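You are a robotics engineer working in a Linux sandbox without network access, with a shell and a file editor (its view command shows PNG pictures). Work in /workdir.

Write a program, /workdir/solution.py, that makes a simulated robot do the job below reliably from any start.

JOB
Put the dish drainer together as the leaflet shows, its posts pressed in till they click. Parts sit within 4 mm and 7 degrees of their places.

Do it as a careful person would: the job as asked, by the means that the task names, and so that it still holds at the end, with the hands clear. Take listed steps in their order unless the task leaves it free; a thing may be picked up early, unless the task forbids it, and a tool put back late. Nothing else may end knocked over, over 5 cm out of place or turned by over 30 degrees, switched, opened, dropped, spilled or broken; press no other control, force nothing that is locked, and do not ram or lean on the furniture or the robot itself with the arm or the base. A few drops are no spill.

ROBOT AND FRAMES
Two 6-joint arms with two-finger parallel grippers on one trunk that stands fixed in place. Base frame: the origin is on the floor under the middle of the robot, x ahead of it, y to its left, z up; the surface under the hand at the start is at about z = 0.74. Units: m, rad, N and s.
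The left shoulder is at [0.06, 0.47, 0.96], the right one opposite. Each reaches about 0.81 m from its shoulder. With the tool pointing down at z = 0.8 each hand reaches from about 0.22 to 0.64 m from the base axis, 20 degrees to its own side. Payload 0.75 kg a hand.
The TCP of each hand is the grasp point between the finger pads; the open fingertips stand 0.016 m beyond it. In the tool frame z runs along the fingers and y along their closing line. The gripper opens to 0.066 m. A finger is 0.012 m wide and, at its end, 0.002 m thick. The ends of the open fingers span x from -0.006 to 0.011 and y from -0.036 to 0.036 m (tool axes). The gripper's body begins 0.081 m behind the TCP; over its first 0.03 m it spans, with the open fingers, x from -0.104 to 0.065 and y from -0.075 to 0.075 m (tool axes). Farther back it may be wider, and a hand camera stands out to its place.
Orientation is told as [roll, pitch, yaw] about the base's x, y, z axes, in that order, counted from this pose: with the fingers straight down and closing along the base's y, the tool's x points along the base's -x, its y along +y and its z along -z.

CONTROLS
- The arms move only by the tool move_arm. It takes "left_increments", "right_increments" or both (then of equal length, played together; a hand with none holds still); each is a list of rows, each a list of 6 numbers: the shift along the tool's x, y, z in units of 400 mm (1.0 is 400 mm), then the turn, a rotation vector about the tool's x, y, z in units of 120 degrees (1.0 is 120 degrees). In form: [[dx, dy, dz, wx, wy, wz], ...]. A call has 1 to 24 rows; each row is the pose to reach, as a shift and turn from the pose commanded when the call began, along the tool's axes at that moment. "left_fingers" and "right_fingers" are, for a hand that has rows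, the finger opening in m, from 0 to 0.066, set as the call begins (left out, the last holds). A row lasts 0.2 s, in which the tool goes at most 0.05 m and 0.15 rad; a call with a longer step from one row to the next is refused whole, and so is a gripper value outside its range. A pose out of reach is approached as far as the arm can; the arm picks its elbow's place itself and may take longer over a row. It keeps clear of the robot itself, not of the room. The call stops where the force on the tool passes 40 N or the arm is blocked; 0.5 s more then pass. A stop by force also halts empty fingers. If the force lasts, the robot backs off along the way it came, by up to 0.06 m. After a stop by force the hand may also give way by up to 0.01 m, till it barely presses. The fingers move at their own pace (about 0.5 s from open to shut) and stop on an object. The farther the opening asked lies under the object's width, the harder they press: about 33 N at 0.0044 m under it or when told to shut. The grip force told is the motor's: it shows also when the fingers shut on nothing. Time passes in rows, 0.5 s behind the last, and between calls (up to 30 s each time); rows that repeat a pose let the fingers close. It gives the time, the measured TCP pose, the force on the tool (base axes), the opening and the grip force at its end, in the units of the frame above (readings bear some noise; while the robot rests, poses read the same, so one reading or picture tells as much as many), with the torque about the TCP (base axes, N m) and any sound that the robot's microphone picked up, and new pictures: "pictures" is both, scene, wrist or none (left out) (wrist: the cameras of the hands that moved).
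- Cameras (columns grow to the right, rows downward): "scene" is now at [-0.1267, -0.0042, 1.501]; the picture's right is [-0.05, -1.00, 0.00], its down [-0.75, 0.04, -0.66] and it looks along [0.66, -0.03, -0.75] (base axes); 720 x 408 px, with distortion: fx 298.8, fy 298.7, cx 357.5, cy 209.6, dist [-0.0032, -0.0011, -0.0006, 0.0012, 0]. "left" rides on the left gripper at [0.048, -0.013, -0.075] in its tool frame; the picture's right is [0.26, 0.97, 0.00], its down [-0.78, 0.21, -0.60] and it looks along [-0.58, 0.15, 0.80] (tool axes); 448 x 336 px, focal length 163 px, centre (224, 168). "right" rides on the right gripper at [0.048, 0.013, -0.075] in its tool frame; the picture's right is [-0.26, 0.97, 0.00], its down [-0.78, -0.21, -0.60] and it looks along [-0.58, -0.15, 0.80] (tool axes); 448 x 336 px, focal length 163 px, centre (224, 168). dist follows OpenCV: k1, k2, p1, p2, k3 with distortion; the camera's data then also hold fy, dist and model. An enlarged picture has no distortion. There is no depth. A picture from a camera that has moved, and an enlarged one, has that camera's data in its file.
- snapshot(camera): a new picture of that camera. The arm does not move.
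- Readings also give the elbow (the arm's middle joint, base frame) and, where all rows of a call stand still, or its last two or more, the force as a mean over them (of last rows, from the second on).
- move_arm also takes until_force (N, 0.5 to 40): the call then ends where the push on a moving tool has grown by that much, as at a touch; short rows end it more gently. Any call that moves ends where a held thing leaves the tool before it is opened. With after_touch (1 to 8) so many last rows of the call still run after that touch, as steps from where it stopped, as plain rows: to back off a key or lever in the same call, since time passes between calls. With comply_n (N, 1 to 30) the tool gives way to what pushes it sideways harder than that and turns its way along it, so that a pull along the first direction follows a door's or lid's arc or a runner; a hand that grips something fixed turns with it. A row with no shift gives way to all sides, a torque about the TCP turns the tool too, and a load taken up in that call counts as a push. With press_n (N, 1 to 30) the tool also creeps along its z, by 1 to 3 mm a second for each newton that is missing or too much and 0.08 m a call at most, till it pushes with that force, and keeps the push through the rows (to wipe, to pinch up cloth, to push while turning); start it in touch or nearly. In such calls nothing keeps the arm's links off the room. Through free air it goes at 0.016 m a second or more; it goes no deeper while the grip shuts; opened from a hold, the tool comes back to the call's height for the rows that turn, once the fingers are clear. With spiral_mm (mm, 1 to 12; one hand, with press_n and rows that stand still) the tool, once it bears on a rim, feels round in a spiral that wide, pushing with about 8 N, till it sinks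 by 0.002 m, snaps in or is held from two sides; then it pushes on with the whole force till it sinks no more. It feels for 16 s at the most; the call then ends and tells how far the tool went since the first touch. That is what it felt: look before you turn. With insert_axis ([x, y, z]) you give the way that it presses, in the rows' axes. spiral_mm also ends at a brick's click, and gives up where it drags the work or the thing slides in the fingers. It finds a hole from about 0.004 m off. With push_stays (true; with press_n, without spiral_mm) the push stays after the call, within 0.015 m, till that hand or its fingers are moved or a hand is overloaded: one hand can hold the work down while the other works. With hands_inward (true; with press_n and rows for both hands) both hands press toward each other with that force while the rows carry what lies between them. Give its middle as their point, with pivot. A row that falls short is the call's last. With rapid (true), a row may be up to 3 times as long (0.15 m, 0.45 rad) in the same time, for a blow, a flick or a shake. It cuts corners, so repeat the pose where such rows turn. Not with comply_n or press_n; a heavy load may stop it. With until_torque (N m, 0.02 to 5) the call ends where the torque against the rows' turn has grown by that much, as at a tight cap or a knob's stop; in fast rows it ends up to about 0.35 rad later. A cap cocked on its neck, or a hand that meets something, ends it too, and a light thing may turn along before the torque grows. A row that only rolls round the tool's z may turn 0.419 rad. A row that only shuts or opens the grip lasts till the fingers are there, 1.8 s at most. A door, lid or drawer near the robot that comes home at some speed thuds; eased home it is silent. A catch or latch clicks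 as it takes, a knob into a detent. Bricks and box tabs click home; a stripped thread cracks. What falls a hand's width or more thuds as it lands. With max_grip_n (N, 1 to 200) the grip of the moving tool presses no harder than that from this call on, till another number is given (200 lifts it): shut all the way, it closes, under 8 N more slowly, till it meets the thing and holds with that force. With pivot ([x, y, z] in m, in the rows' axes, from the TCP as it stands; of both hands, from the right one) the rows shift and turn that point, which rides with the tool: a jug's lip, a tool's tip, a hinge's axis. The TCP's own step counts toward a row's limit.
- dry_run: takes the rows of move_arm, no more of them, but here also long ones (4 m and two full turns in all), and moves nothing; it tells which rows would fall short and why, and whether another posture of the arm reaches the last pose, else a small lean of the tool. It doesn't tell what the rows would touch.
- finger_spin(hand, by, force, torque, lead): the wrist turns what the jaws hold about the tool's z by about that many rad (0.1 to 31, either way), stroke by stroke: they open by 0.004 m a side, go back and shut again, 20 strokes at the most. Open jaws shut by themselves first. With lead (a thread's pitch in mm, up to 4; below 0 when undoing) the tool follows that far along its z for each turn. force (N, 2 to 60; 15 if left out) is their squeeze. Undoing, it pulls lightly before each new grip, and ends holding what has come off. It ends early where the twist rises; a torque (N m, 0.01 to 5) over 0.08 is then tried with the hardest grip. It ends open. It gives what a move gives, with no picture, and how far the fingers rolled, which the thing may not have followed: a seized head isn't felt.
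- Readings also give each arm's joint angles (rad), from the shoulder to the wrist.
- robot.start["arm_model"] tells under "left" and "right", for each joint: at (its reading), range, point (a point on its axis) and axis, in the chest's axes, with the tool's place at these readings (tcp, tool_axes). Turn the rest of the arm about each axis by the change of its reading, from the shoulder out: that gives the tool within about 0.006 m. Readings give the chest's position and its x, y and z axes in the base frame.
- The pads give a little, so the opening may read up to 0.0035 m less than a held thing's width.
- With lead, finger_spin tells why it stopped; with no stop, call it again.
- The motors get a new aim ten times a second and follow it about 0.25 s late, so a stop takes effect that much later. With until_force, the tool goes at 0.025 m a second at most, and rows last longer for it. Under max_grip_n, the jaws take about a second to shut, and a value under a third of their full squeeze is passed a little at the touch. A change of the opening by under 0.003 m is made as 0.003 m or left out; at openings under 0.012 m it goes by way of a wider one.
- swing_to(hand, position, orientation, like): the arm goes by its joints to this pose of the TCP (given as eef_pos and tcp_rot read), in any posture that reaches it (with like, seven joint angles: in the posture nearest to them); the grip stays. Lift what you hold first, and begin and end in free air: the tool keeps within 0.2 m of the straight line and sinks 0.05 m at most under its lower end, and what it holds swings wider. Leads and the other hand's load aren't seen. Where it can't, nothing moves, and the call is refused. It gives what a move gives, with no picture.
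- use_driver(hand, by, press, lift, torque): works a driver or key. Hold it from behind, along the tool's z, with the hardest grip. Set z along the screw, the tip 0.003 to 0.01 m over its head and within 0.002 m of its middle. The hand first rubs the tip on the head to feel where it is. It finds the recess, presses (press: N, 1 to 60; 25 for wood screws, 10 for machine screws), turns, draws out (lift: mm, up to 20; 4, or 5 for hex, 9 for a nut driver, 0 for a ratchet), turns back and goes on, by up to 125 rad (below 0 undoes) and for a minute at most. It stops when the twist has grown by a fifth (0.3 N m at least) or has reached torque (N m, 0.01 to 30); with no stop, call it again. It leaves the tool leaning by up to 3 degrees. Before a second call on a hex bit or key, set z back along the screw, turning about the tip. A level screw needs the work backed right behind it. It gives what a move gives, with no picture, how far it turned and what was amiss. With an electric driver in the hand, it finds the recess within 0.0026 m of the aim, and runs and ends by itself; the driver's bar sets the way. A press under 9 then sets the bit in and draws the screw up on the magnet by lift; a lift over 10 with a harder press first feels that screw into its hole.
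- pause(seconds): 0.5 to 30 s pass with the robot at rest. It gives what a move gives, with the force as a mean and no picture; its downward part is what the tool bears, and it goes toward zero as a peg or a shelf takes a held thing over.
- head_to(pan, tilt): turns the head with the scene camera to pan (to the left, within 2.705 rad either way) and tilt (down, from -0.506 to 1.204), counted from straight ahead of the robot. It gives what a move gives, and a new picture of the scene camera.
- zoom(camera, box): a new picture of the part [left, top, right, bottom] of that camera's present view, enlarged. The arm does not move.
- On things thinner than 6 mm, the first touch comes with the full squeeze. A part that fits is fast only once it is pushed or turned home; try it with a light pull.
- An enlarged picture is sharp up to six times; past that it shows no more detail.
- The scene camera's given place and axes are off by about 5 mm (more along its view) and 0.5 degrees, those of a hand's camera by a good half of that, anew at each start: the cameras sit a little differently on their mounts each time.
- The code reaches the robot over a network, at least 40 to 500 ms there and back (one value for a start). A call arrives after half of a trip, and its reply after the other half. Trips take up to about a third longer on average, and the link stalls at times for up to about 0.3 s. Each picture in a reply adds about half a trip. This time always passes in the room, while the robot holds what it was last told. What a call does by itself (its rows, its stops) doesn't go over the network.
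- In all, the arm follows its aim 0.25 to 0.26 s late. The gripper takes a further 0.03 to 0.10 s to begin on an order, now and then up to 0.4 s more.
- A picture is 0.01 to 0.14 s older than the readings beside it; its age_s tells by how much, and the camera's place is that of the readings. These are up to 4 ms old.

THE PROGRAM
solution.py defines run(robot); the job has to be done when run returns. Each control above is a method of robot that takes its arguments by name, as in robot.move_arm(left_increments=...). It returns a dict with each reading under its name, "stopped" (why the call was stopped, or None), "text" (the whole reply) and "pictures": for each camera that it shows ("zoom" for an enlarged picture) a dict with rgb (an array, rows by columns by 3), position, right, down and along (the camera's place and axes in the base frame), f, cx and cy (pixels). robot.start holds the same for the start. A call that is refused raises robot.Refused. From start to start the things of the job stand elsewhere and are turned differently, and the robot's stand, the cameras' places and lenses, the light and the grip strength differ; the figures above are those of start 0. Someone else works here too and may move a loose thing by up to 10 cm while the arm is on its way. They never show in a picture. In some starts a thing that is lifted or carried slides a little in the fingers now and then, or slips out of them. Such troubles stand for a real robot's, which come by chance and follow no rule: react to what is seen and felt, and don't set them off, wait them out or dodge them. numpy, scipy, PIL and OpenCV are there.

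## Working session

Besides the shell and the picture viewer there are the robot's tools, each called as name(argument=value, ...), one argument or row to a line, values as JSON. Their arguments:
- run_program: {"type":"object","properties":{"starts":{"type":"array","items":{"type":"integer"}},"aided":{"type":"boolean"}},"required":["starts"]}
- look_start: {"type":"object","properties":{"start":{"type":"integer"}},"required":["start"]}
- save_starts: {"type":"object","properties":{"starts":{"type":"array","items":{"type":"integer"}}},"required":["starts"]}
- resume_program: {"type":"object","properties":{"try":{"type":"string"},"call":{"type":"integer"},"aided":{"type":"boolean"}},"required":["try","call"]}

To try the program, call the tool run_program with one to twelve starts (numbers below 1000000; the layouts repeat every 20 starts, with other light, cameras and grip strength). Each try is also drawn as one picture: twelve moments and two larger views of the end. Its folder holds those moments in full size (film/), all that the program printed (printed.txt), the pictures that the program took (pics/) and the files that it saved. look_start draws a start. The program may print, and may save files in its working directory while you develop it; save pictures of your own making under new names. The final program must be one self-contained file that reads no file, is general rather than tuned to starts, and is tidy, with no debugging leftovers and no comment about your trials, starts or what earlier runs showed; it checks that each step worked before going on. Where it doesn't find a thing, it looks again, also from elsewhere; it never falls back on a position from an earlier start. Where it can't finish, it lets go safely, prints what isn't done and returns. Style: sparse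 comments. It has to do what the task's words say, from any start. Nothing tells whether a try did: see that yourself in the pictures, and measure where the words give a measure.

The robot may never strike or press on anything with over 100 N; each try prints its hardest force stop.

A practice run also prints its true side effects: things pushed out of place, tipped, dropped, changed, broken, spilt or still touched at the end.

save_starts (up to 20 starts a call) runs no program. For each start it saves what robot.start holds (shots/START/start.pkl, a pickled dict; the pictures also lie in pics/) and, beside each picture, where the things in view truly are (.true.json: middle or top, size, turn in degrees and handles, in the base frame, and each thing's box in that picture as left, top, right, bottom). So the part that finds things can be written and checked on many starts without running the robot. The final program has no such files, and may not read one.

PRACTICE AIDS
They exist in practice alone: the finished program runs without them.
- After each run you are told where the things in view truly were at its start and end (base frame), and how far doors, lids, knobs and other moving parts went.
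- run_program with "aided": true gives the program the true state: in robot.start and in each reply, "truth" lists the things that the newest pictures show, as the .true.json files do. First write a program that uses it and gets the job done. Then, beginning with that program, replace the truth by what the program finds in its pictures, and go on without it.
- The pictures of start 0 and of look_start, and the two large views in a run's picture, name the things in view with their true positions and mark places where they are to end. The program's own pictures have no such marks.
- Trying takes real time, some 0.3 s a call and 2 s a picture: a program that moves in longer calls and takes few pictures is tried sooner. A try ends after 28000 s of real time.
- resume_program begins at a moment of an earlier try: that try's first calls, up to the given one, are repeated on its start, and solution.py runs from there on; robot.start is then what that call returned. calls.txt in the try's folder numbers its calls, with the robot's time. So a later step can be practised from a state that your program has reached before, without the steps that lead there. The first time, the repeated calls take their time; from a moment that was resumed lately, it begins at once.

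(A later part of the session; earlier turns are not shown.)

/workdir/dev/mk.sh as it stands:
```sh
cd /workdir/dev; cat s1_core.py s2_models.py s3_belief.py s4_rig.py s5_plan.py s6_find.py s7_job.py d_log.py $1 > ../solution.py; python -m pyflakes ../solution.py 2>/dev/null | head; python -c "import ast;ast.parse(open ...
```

```bash
cd /workdir/dev; cat s5_plan.py s6_find.py; cat d_log.py
```

```text
# ---------------------------------------------------------------- planning

class Seat:
    """A place in a host, or in the open; a part rises by `depth` mm before it is free of it."""

    def __init__(self, host, x, y, z, depth, R=None):
        self.host, self.pose, self.depth = host, frame(mm(x, y, z), R), depth * MM


BACK = 0.05


class Room:
    """What a hand and its load have to keep clear of, as things stand."""

    def __init__(self, rig, arm, but=()):
        clouds = [Trunk.cloud]
        self.flats = Trunk.solids + list(rig.keep_out) + [np.array([[0, -a.out, 0, a.wall]]) for a in rig.arms.values()]
        for thing in rig.things:
            if thing.known and not any(link in but or link is arm for link in thing.chain()):
                T = rig.where(thing)
                clouds.append(apply(T, thing.shape.cloud))
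                self.flats += placed(T, thing.shape.flats)
        clouds += [apply(other.pose, Gripper.cloud(other.width)) for other in rig.arms.values() if arm and other is not arm]
        self.cloud = np.vstack(clouds)

    def around(self, p, radius):
        return self.cloud[norm(self.cloud - p) < radius]

    def floor(self, P):
        return min(P[:, 2].min() - TABLE, distance(P, self.flats))

    def clearance(self, T, width, load=None, cloud=None):
        """`load` is a shape and its pose in the tool's frame."""
        P = apply(inv(T), self.cloud if cloud is None else cloud)
        least = min(Gripper.distance(P, width), self.floor(apply(T, Gripper.outline(width))))
        if load:
            shape, held = load
            P = apply(inv(held), P)
            least = min(least, distance(P[norm(P - shape.middle) < 0.11], [shape.envelope]), self.floor(apply(T @ held, shape.hull)))
        return least


def crowding(clearance):
    return np.inf if clearance < 1.5 * MM else (max(9 * MM - clearance, 0) / (4 * MM)) ** 2


class Access:
    """What it costs to hold a shape at a pose, by arm, grasp and turn of its symmetry; hopeful till the room is checked."""

    def __init__(self, arms, room, shape, grasps, pose, rise):
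        self.room, self.grasps, self.lift = room, grasps, frame(rise * EZ)
        self.near = room.around(pose[:3, 3], 0.3)
        self.tools = T = pose @ np.array([shape.turns @ g.pose for g in grasps])
        T[[g.touches for g in grasps], :, 2, 3] += 0.005
        low = (T[..., 2, :3] @ np.array([g.outline.T for g in grasps])).min(2) + T[..., 2, 3]
        lean = np.where(low > TABLE, np.arccos(np.clip(-T[..., 2, 2], -1, 1)), np.inf)
        reach = [np.max([arm.comfort(P)[1] for P in (T, along(T, -BACK), self.lift @ T)], 0) for arm in arms]
        self.cost = np.array(reach) + (lean / (63 * DEG)) ** 2
        self.seen = np.zeros(lean.shape, bool)

    def checked(self, f, s):
        """Whether the room's share of this cost was known; it is now."""
        if self.seen[f, s]:
            return True
        g, T, cost = self.grasps[f], self.tools[f, s], 0.0
        for tool, width in ((T, g.opening), (along(T, -BACK / 2), g.opening), (along(T, -BACK), g.opening), (self.lift @ T, g.width)):
            if np.isfinite(cost):
                cost = max(cost, crowding(self.room.clearance(tool, width, cloud=self.near)))
        self.cost[:, f, s] += cost
        self.seen[f, s] = True
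        return False


Move = namedtuple("Move", "cost arm grasp start stop turn", defaults=[None] * 5)


class Planner(Rig):
    keep_out = ()
    PARK = (0.32, 0.46, 1.02)

    def other(self, arm):
        return next(a for a in self.arms.values() if a is not arm)

    def load(self, arm):
        part = self.held(arm)
        return part and (part.shape, self.belief.value[part.name])

    def rating(self, arm, shape):
        """The grasps' own costs, raised where the hand's camera would not see the part's feet."""
        if shape not in arm.ratings:
            costs = []
            for g in shape.grasps:
                P = apply(inv(g.pose), shape.feet)
                seen = arm.whole.inside(arm.whole.pixels(apply(inv(arm.mount), P)), 8) & ~hidden(arm.mount[:3, 3], P, Gripper.fingers(g.width))
                fits = Gripper.distance(apply(inv(g.pose), shape.cloud), g.opening) > 3 * MM
                costs.append(g.cost + 1.2 * (1 - seen.mean()) + 1.5 * (not seen.any()) if fits else np.inf)
            arm.ratings[shape] = np.array(costs)
        return arm.ratings[shape]

    def seat_pose(self, seat):
        return self.where(seat.host) @ seat.pose

    def plan(self, part, seats, stages=()):
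        """The first move on the cheapest way into one of the seats, if need be through stages where the part is gripped anew."""
        arms, shape, room = list(self.arms.values()), part.shape, Room(self, None, [part])
        grasps, own = shape.grasps, np.array([self.rating(arm, shape) for arm in arms])
        if part.holder in arms:
            grasps, own = grasps + [copy.copy(part.grasp)], np.c_[own, [np.inf, np.inf]]
            grasps[-1].pose = inv(self.belief.value[part.name])
        places = list(seats) + list(stages)
        stops = [Access(arms, room, shape, grasps, self.seat_pose(seat), seat.depth + 0.018) for seat in places]
        source = Access(arms, room, shape, grasps, self.where(part), part.seat.depth + 0.012 if part.seat else 0.02)
        while stops:
            hold = np.array([stop.cost.min(2) for stop in stops])
            onward = np.r_[np.zeros(len(seats)), np.full(len(stages), np.inf)]
            for _ in range(4):
                arrive = (hold + onward[:, None, None]).min(0)
                onward = np.minimum(onward, (own + 0.6 * hold + arrive).min((1, 2)) + 1.5)
            moves, at, sure = [], source, True
            while at not in stops[:len(seats)]:
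                total = own + 0.6 * at.cost.min(2) + arrive
                in_hand = at is source and part.holder in arms
                if in_hand:
                    total[:] = np.inf
                    total[arms.index(part.holder), -1] = arrive[arms.index(part.holder), -1]
                a, f = np.unravel_index(total.argmin(), total.shape)
                if np.isinf(total[a, f]):
                    return Move(np.inf)
                n = (hold[:, a, f] + onward).argmin()
                s, t = at.cost[a, f].argmin(), stops[n].cost[a, f].argmin()
                moves.append(Move(total[a, f], arms[a], f, shape.turns[s], places[n], shape.turns[t]))
                sure = sure and (in_hand or at.checked(f, s)) and stops[n].checked(f, t)
                if not sure:
                    break
                at = stops[n]
            if sure:
                note("  plan", ["%.1f %s %d" % (m.cost, m.arm.name, m.grasp) for m in moves])  # DEV
                return moves[0]
        return Move(np.inf)

    def lifted(self, arm, q, height, load):
        """Joints that put the hand and its load above `height`, drawn in as far as the reach needs."""
        T = arm.true(q)
        low = apply(T, Gripper.outline(arm.width))[:, 2].min()
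        if load:
            low = min(low, apply(T @ load[1], load[0].hull)[:, 2].min())
        if low >= height:
            return q
        T = raised(T, height - low)
        inward = unit((arm.chain.shoulder - T[:3, 3]) * (1, 1, 0))
        for k in range(30):
            q, far = arm.joints(frame(0.005 * k * inward) @ T)
            if far < 0.59:
                break
        return q

    def route(self, arm, goal, width, margin):
        """Joint waypoints to `goal` by the lowest way that is clear."""
        room, load = Room(self, arm), self.load(arm)
        ends = [(arm.true(q)[:3, 3], room.clearance(arm.true(q), width, load)) for q in (arm.q, goal)]
        best = None
        for height in TABLE + np.array([0, 0.05, 0.07, 0.09, 0.11, 0.13, 0.15, 0.18, 0.22]):
            stops = [arm.q, self.lifted(arm, arm.q, height, load), self.lifted(arm, goal, height, load), goal]
            short = 0.0
            for q0, q1 in zip(stops, stops[1:]):
                for q in self.joint_line(arm, q0, q1, 0.02) if q0 is not q1 else []:
                    T = arm.true(q)
                    need = min([margin] + [c - 1.5 * MM + 0.2 * norm(T[:2, 3] - p[:2]) for p, c in ends])
                    short = max(short, need - room.clearance(T, width, load))
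            if best is None or short < max(best[0] - MM, 1e-9):
                best = short, stops
            if short <= 0:
                break
        note("  route", arm.name, "h %.2f short %.1f" % (height, best[0] / MM))  # DEV
        if best[0] > 0.6 * margin:
            raise Trouble("there is no clear way for the %s hand" % arm.name)
        return best[1]

    def lift_out(self, arm):
        """Raises a load that is still in or against something."""
        part = self.held(arm)
        for _ in range(7):
            if not part or distance(apply(inv(self.where(part)), Room(self, arm).cloud), [part.shape.envelope]) > 2.5 * MM:
                break
            self.relax(arm)
            self.glide(arm, raised(arm.pose, 0.018), self.belief.value[part.name][:3, 3], 0.008, 0.004)

    def watch(self, thing):
        fit = self.match([self.zoom("scene", self.hull(thing))], thing, self.play(thing, 1, 0.3))
        note("  watch", thing.name, fit)  # DEV
        if fit.count > 60 and fit.support < 0.75 * thing.shape.trust:
            raise Trouble("the %s has been moved" % thing.name, thing)

    def travel(self, arm, T, width=None, margin=0.022, beside=None):
        """Takes the hand to T; before it goes down there, it checks that the thing `beside` has stayed in place."""
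        self.lift_out(arm)
        stops = self.route(arm, arm.joints(T)[0], max(arm.width, width or 0), margin)
        legs = [self.joint_line(arm, q0, q1) if q0 is not q1 else [] for q0, q1 in zip(stops, stops[1:])]
        descends = beside and legs[1] and arm.true(stops[2])[2, 3] > T[2, 3] + 0.02
        for k, path in enumerate([legs[0] + legs[1], legs[2]] if descends else [sum(legs, [])]):
            if k:
                self.watch(beside.chain()[-1])
            if self.follow(arm, path, width=None if k else width):
                raise Trouble("the %s hand was stopped on its way" % arm.name)

    def parking(self, arm):
        return frame(np.array(self.PARK) * (1, arm.out, 1), DOWN)

    def aimed(self, arm, eye, target):
        """The easiest pose that has the hand's camera at `eye`, looking past the fingers at `target`."""
        ray, way = unit(np.array([-0.12, 0, 1])), unit(target - eye)
        R = Rotation.align_vectors([way], [ray])[0].as_matrix()
        poses = np.array([frame(eye, rot(a * way) @ R) @ frame(-arm.mount[:3, 3]) for a in np.arange(12) * np.pi / 6])
        q, cost = arm.comfort(poses)
        cost = cost + 0.3 * q[:, 5] ** 2
        return poses[cost.argmin()] if np.isfinite(cost.min()) else None

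    def go(self, arm, T, margin=0.022):
        if norm(arm.pose[:3, 3] - T[:3, 3]) > 0.04 or norm(gap(arm.pose, T)[3:]) > 0.15:
            self.travel(arm, T, margin=margin)


# ---------------------------------------------------------------- finding things

def moved_edges(T, E):
    return np.c_[apply(T, E[:, :3]), E[:, 3:6] @ T[:3, :3].T, E[:, 6:9] @ T[:3, :3].T, E[:, 9:]]


def on_table(P):
    return (P[..., 0] > 0.17) & (P[..., 0] < 0.8) & (np.abs(P[..., 1]) < 0.66)


def scan(view, edges, shape, rests, grain, keep):
    """The poses on the table in which a shape's edges meet most of the picture's, to within `grain`."""
    radius = norm(shape.hull - shape.middle).max()
    centre = view.on_level((view.w / 2, view.h / 2), TABLE)[0]
    per_metre = view.f / norm(centre - view.pose[:3, 3])
    spread = min((4, 8, 12, 16), key=lambda s: abs(np.log(s / per_metre / max(grain, 0.07 * radius))))
    grid = np.mgrid[0:view.w:0.7 * spread, 0:view.h:0.7 * spread].reshape(2, -1).T
    back, found = inv(view.pose), []
    for rest, period in rests:
        places = view.on_level(grid, apply(rest, shape.middle)[2])
        places = places[on_table(places) & (view.rays(grid)[:, 2] < -0.2)]
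        if not len(places):
            continue
        at = places.mean(0)
        shifts = ((places - at) @ back[:3, :3].T).astype(np.float32)
        for yaw in np.linspace(0, period, int(period * radius * per_metre / spread / 1.3) + 1, endpoint=False):
            T = flat(*at[:2], 0, yaw) @ rest
            sight = Sight(view, edges, lambda x: back @ T)
            if sight.prepare(None) < 10:
                continue
            rows = slice(None, None, 1 + len(sight.E) // 100)
            P = apply(back @ T, sight.E[rows, :3]).astype(np.float32)
            score = np.concatenate([sight.evidence(view.pixels(P + some[:, None]), spread, rows)
                                    for some in np.array_split(shifts, 1 + len(shifts) // 1500)])
            score *= sight.shares().sum() ** 0.6 / len(P)
            for _ in range(2):
                k = score.argmax()
                found.append((score[k], frame(places[k] - at) @ T))
                score[norm(places - places[k]) < 0.025] = -1
    best = []
    for score, T in sorted(found, key=lambda c: -c[0]):
        if len(best) < keep and all(norm(apply(T, shape.hull) - apply(U, shape.hull)).max() > 0.025 for _, U in best):
            best.append((score, T))
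    return best


class Finder(Planner):
    def outline(self, thing):
        """The edges of a thing and of what stands in it."""
        members = [(t.shape, self.belief.value[t.name]) for t in self.things if t.holder is thing]
        members.append((thing.shape, np.eye(4)))
        solids = [placed(T, shape.solids) for shape, T in members]

        def edges(eye):
            parts = [moved_edges(T, shape.visible(apply(inv(T), eye))) for shape, T in members]
            return np.vstack([E[~hidden(eye, E[:, :3], sum(solids[:k] + solids[k + 1:], []))] for k, E in enumerate(parts)])
        return edges

    def family(self, thing):
        return [t for t in self.things if thing in t.chain()]

    def overview(self):
        return [self.zoom("scene", [(x, y + s, TABLE) for x in (0.25, 0.72) for s in (-0.25, 0.25)], 0.0) for y in (0.33, 0.0, -0.33)]

    def fresh(self, view, thing):
        """The view without the edges of other known things, nor those of what has been there all along."""
        mask = np.ones((view.h, view.w), np.uint8)
        if view.camera == "scene" and thing.first is not None:
            mask = cv2.dilate(view.changes(self.earlier).astype(np.uint8), np.ones((5, 5), np.uint8))
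            cv2.fillConvexPoly(mask, cv2.convexHull(view.project(thing.first).astype(np.int32)), 1)
        for other in self.things:
            sight = Sight(view, other.shape.visible, lambda x: inv(view.pose) @ self.where(other))
            if other.known and thing not in other.chain() and sight.prepare(None):
                run = sight.normal[:, ::-1] * (1, -1) * (0.002 * view.f / sight.depth)[:, None]
                cv2.polylines(mask, np.stack([sight.uv - run, sight.uv + run], 1).round().astype(np.int32), False, 0, 3)
        return view.masked(mask)

    def candidates(self, thing, views, rests, grain, loose, keep):
        """Poses that fit one of the views, the best first."""
        edges, shape, found = self.outline(thing), thing.shape, []
        rough = sorted(((*hit, view) for view in views for hit in scan(view, edges, shape, rests, grain, keep)), key=lambda c: -c[0])
        for _, T, view in rough[:keep]:
            def pose(x):
                return nudged(T @ frame(shape.middle), x) @ frame(-shape.middle)
            sight = Sight(view, edges, lambda x: inv(view.pose) @ pose(x), self.blockers(view, self.family(thing)))
            fit = Fit([sight], loose).search([8, 4, 2], 2000).refine()
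            if fit.support > 0.8 * shape.trust:
                found.append((fit.merit, pose(fit.x)))
            note("  cand", thing.name, "%.1f" % _, pose(fit.x)[:3, 3], "%.0f %.0f" % (yaw_of(pose(fit.x)) / DEG, tilt_of(pose(fit.x)) / DEG), fit)  # DEV
        return [T for _, T in sorted(found, key=lambda c: -c[0])]

    def mark(self, thing, known):
        for member in self.family(thing):
            member.known = known
        return known

    def locate(self, thing, views):
        """Looks for a thing that stands upright on the table, and confirms it in a closer picture."""
        shape, camera = thing.shape, views[0].camera
        rest = shape.resting(np.eye(3), TABLE if shape.floors else TABLE + 0.007)
        loose = spread_of((8, 8, 3), (0.5, 0.5, 3)) if shape.floors else spread_of((8, 8, 6), (7, 7, 6))
        for view in views:
            view.pose, view.cache = self.eye(camera), {}
        for T in self.candidates(thing, views, [rest], 0.006, loose, 6)[:2]:
            saved = self.belief.snapshot()
            if shape.floors:
                eye = self.eye(camera)[:3, 3]
                p = eye + (T[:3, 3] - eye) * (TABLE - eye[2]) / (T[2, 3] - eye[2])
                self.put(thing, flat(*p, yaw_of(T)), spread_of((15, 15, 0.3), (0.05, 0.05, 2)))
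            else:
                self.put(thing, T, spread_of(6, 4))
            if self.observe([self.zoom(camera, self.hull(thing))], thing):
                return self.mark(thing, True)
            self.belief.restore(saved)
        return self.mark(thing, False)

    def spot(self, part, views):
        """Looks for a part that may lie any way up, and confirms it from above and with a hand's camera."""
        shape, eye = part.shape, views[0].pose[:3, 3]
        rests = [shape.resting(R, TABLE + 0.01) for R in shape.leanings()]
        poses = self.candidates(part, [self.fresh(view, part) for view in views], rests, 0.011, spread_of((8, 8, 10), 10), 20)
        for _ in range(2):
            middles = [apply(T, shape.middle) for T in poses]
            here = [norm(p - middles[0]) < 0.07 for p in middles]
            rivals, poses = [T for T, h in zip(poses, here) if h][:8], [T for T, h in zip(poses, here) if not h]
            arm = next((arm for arm in self.free_arms(middles[0]) if self.peer(arm, middles[0])), None) if rivals else None
            if not arm:
                continue
            around = np.vstack([apply(T, shape.hull) for T in rivals])
            closer = [self.fresh(self.zoom(camera, around), part) for camera in ("scene", arm.name)]
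            saved, results = self.belief.snapshot(), []
            for T in rivals:
                self.put(part, T, np.zeros(6))
                along_ray = np.r_[0.018 * unit(T[:3, 3] - eye), 0, 0, 0]
                for slack in (self.play(part, 3, 7) + np.outer(along_ray, along_ray), self.play(part, 2, 3)):
                    fit = self.match(closer, part, slack, 4000)
                    fit.accept()
                note("  rival", self.hull(part).mean(0), "%.0f" % (tilt_of(self.where(part)) / DEG), fit)  # DEV
                results.append((fit.merit * (fit.support > shape.trust), self.belief.snapshot()))
                self.belief.restore(saved)
            merit, belief = max(results, key=lambda r: r[0])
            self.belief.restore(belief if merit > 25 else saved)
            self.mark(part, merit > 25)
            self.go(arm, self.parking(arm), 0.04)
            if part.known:
                return True
        return self.mark(part, False)

    def free_arms(self, p):
        return sorted((a for a in self.arms.values() if not self.held(a)), key=lambda a: norm(a.chain.shoulder - p))

    def seated(self, part, seat):
        """The part's pose if it sat exactly in the seat."""
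        return min(self.seat_pose(seat) @ part.shape.turns, key=lambda T: norm(gap(T, self.where(part))[3:]))

    def confirm(self, thing, arm=None):
        """Whether the thing is in its seat or about where it is believed, as seen from above and by the arm's camera."""
        views = [self.zoom(camera, self.hull(thing)) for camera in ["scene"] + ([arm.name] if arm else [])]
        if thing.shape.floors:
            return self.observe(views, thing, self.play(thing, (1, 1, 0), (0, 0, 0.3)), self.play(thing, (8, 8, 0), (0, 0, 3)))
        if thing.seat:
            saved = self.belief.snapshot()
            self.put(thing, self.seated(thing, thing.seat), spread_of(0.9, 1.0), thing.seat.host)
            if self.observe(views, thing, None, self.play(thing, 4, 4), gain=0.12):
                return True
            self.belief.restore(saved)
        return self.observe(views, thing, self.play(thing, 0.7, 0.7), self.play(thing, 4, 4))

    def peer(self, arm, target):
        """Brings the hand's camera to look down at `target` from its own side."""
        T = self.aimed(arm, target + 0.14 * unit((arm.chain.shoulder - target) * (1, 1, 0)) + (1.06 - target[2]) * EZ, target)
        if T is not None:
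            self.go(arm, T, 0.04)
        return T is not None

    def look_closer(self, thing):
        target = self.hull(thing).mean(0)
        for arm in self.free_arms(target):
            seen = self.peer(arm, target) and self.confirm(thing, arm)
            self.go(arm, self.parking(arm), 0.04)
            if seen:
                return True
        return False

    def search(self, thing):
        """Looks where the thing was last, then all over the table, from above and with the hands' cameras."""
        last, find = np.r_[self.hull(thing).mean(0)[:2], TABLE], self.locate if thing.shape.floors else self.spot
        area = corners((-0.15, -0.15, 0), (0.15, 0.15, 0.05))
        if not thing.shape.floors and on_table(last) and find(thing, [self.zoom("scene", last + area, 0.0)]):
            return
        if find(thing, self.overview()):
            return
        places = [np.array([x, y, TABLE]) for x in (0.3, 0.52) for y in (-0.38, -0.13, 0.13, 0.38)]
        for place in sorted(places, key=lambda p: norm(p - last)):
            for arm in self.free_arms(place)[:1]:
                self.go(self.other(arm), self.parking(self.other(arm)), 0.04)
                if self.peer(arm, place) and find(thing, [self.zoom(arm.name, place + area)]):
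                    return self.go(arm, self.parking(arm), 0.04)
        raise Trouble("the %s was not found" % thing.name)


import pickle,time,traceback
np.set_printoptions(precision=2,suppress=True,linewidth=200)
NOTES=[]
def note(*a):
    t=' '.join('s%.2f n%d m%.0f x%.1f'%(x.support,x.count,x.merit,norm(x.x/np.where(x.sigma>0,x.sigma,1))) if isinstance(x,Fit) else str(x) for x in a)
    NOTES.append('%4d %s'%(len(LOG.log)-1+OFFSET if LOG else 0,t))
    if not t.startswith(' ') and not t.startswith('FETCH') and not t.startswith('DELI') or not LOG: print(NOTES[-1])
LOG=None
class Logged:
    def __init__(s,r): s.r=r; s.start=r.start; s.Refused=r.Refused; s.log=[('start',{},r.start,None)]; s.rig=None; s.truth=r.start.get('truth')
    def __getattr__(s,name):
        def f(**k):
            st=(dict(s.rig.belief.value),{t.name:(t.holder and t.holder.name,t.known) for t in s.rig.things})
            r=getattr(s.r,name)(**k)
            if r.get('truth') and r.get('pictures'): s.truth=r['truth']
            s.log.append((name,k,{**r,'pictures':{c:{a:b for a,b in p.items() if a!='rgb'} for c,p in r.get('pictures',{}).items()}},st))
            odd=[l for l in r['text'].split('\n') if name=='move_arm' and not l.startswith(('left','right','clock','chest','head','stops so far','hardest press','stopped in'))]
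            if odd or r.get('stopped'): note(' TEXT',r.get('stopped'),odd)
            return r
        return f
    def save(s):
        pickle.dump(s.log,open('log.pkl','wb')); open('notes.txt','w').write('\n'.join(NOTES)+'\n')
def main(job): job.work()
import io,types
class _P(pickle.Pickler):
    def persistent_id(s,o):
        if isinstance(o,type) and globals().get(o.__name__) is o and o.__module__==Job.__module__: return ('c',o.__name__)
        if o is LOG: return ('log',)
        if isinstance(o,View): o.cache={}
class _U(pickle.Unpickler):
    def persistent_load(s,p): return LOG if p[0]=='log' else globals()[p[1]]
def checkpoint(job):
    if LOG: _P(open('state_%d.pkl'%(len(LOG.log)-1+OFFSET),'wb')).dump(job)
OFFSET=0; RESUME=None
def run(robot):
    global LOG,OFFSET
    LOG=Logged(robot); t=time.process_time()
    try:
        if RESUME:
            import glob
            job=_U(open('/workdir/runs/%s/state_%d.pkl'%RESUME,'rb')).load(); OFFSET=RESUME[1]
        else: job=Job(LOG)
        LOG.rig=job; main(job)
    except Exception: note('ERROR',' | '.join(l.strip() for l in traceback.format_exc().split('\n') if l.startswith('  File') or not l.startswith(' '))[-300:])
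    finally: note('cpu %.0f calls %d'%(time.process_time()-t,len(LOG.log))); LOG.save()
```

```bash
cd /workdir/dev; cat b2.py; echo -----; cat x7.py; echo -----; cat nn.py; echo ----; cat v4.py; ls ../runs | tail -8
```

```text
# offline planner check from true layouts
from off import *
import json
import off
def setup(n):
    st=pickle.load(open(f'/workdir/shots/{n}/start.pkl','rb')); j=Job(Fake(st))
    tr={}
    for f in glob.glob(f'/workdir/shots/{n}/pics/*.true.json'):
        d=json.load(open(f)); d=d if isinstance(d,list) else d.get('things',d.get('truth'))
        for t in d: tr[(t['name'],tuple(t['centre']))]=t
    N=lambda s:[t for t in tr.values() if s in t['name']]
    z=np.zeros(6)
    j.put(j.base,tp(N('drainer')[0]),z); j.put(j.cup,tp(N('cutlery')[0]),z); j.put(j.dish,tp(N('sponge')[0]),z)
    h=N('plate hoop'); c=np.mean([t['centre'] for t in h],0); j.put(j.hoop_board,flat(c[0],c[1],.74,h[0]['yaw']*DEG),z)
    d=N('divider'); c=np.mean([t['centre'] for t in d],0); j.put(j.post_board,flat(c[0],c[1],.74,d[0]['yaw']*DEG)@frame(mm(88,47,0)),z)
    for t in j.things: t.known=True
    for a in j.arms.values(): a.q=a.joints(frame(np.array(j.PARK)*(1,a.out,1),DOWN))[0]
    j.fence()
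    return j
out=[]
def lean(T): return np.arccos(-T[2,2])/DEG
class J(Job):
    def follow(s,arm,path,**k):
        arm.q=path[-1]
        if k.get('width') is not None: arm.width=k['width']
    def anchor(s,arm): pass
    def watch(s,t): pass
    def overview(s): s.scene.camera='scene'; return [s.scene]*3
    def zoom(s,*a): s.scene.camera='scene'; return s.scene
    def observe(s,*a,**k): return True
    def take_hold(s,arm,part,g,hold):
        T=s.where(part)@hold; arm.q=arm.joints(T)[0]; arm.width=g.width
        s.put(part,s.where(part),np.zeros(6),arm); part.grasp=g
        out.append(' '+part.name[0]+':'+arm.name[0].upper()+'%.0f'%lean(T)+('w' if g.width<.004 and part in(s.cup,s.dish) else ''))
    def draw_out(s,part):
        arm=part.holder; arm.q=arm.joints(raised(arm.pose,part.seat.depth+.006))[0]; part.seat=None
    def glide(s,arm,T,*a): arm.q=arm.joints(T)[0]; return True
    def sink(s,arm,T,*a): arm.q=arm.joints(T)[0]
    def feed(s,part,seat,turn): part.holder.q=part.holder.joints(s.tool_for(part,seat,turn,seat.depth-.005))[0]; return True
    def grip(s,arm,w,rows=0): arm.width=w
    def press(s,arm,p,c):
        if s.held(arm) and POKE: return False
        if not s.held(arm): out.append('!'+arm.name[0].upper()+'%.0f'%lean(arm.pose))
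        s.clicks+=1; return True
    def release(s,part,seat):
        if seat not in s.places[part] or part.shape.pokes and not part.clicked and not POKE: out.append('>'+(seat.host.name[0] if seat.host else str(seat.pose[:2,3])))
        Job.release(s,part,seat)
def quiet(*a):
    NOTES.append(' '.join(map(str,a)))
    if a[0]=='TROUBLE': out.append(' ?'+str(a[1]))
off.note=quiet
POKE='p' in sys.argv
if __name__=='__main__':
  for n in [int(a) for a in sys.argv[1:] if a.isdigit()]:
    j=setup(n); j.__class__=J; out.clear(); t=time.time()
    try: j.assemble()
    except Trouble as e: out.append(' !!'+str(e))
    print(n,''.join(out),'%.0fs'%(time.time()-t),flush=True)
  if 'v' in sys.argv: print('\n'.join(NOTES))
-----
def drop(job, part, seat, rng):
    arm=part.holder
    stop,turn=job.choose(part,job.stops(part,seat))
    T=job.tool_for(part,stop,turn,stop.depth+0.018)
    job.lift_out(arm)
    stops=job.route(arm,arm.joints(T)[0],arm.width,0.022)
    path=[q for q0,q1 in zip(stops,stops[1:]) if q0 is not q1 for q in job.joint_line(arm,q0,q1)]
    k=int(rng.uniform(0.15,0.85)*len(path))
    job.follow(arm,path[:k]); at=job.hull(part).mean(0); job.lose(part)
    job.follow(arm,path[k:k+2],width=min(part.grasp.width+0.02,0.066)); job.anchor(arm)
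    job.glide(arm,raised(arm.pose,0.04),np.zeros(3),0.03,0.01)
    for a in job.arms.values(): job.go(a,job.parking(a),0.04)
    spot=np.r_[at[:2],TABLE]; area=spot+corners((-0.14,-0.14,0),(0.14,0.14,0.05))
    job.zoom('scene',area)
    note('DROP',part.name,at,'%d/%d'%(k,len(path)))
    if job.peer(arm,spot): job.zoom(arm.name,area); job.go(arm,job.parking(arm),0.04)
def main(job):
    rng=np.random.default_rng(int(1e4*abs(job.robot.start['right_eef_pos'][0]+job.robot.start['left_eef_pos'][1])))
    job.survey(); (hoops,hs),(_,ds),(_,cs),(divs,vs),(posts,ps)=job.steps
    for part,seat in ((posts[0],ps[2]),(divs[1],cs[0]),(hoops[0],hs[4]),(job.dish,ds[0]),(posts[1],ps[3]),(hoops[1],hs[1]),(job.cup,cs[0])):
        try:
            for _ in range(3):
                if not isinstance(part.holder,Arm): job.fetch([part],seat)
            drop(job,part,seat,rng)
        except Trouble as e:
            note('TROUBLE',e)
            for a in job.arms.values():
                if job.held(a): job.lose(job.held(a)); job.grip(a,0.066); job.anchor(a)
            try: job.regroup([])
            except Trouble as e: note('TROUBLE',e)
-----
import sys,re,glob
sys.path.insert(0,'/workdir/dev')
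def folder(r):
    a,_,b=r.partition(':'); return sorted(glob.glob('/workdir/runs/%s_start%s'%(a,b or '*')))[0]
lo=int(sys.argv[2]) if len(sys.argv)>2 else 0; hi=int(sys.argv[3]) if len(sys.argv)>3 else 10**9
for l in open(folder(sys.argv[1])+'/notes.txt'):
    m=re.match(r'\s*(\d+) ',l)
    if m and not lo<=int(m.group(1))<=hi or ' route ' in l and 'short 0.0' in l: continue
    l=re.sub(r'\[[^\]\[a-z]*\]',lambda m:'['+' '.join('%.1f'%float(x) for x in m.group(0)[1:-1].split())+']' if ',' not in m.group(0) and ':' not in m.group(0) and ' cand ' not in l else m.group(0),l)
    print(re.sub(r' +',' ',l).strip().replace("'",""))
----
# v4.py run things idx... : overlays
from off import *
ims=[]
for a in sys.argv[3:]:
    g,v=at_call(sys.argv[1],int(a)); im=overlay(g,v,[g.by[n] for n in sys.argv[2].split(',') if n],2); k=min(1,640/im.shape[1]); ims.append(cv2.resize(im,None,fx=k,fy=k,interpolation=cv2.INTER_AREA))
save('v',tile(ims,2 if len(ims)<5 else 3))
033_start101
033_start102
033_start103
033_start106
033_start108
033_start112
033_start116
033_start120
```

```bash
cd /workdir; sh dev/mk.sh
```

```text
(no output)
```

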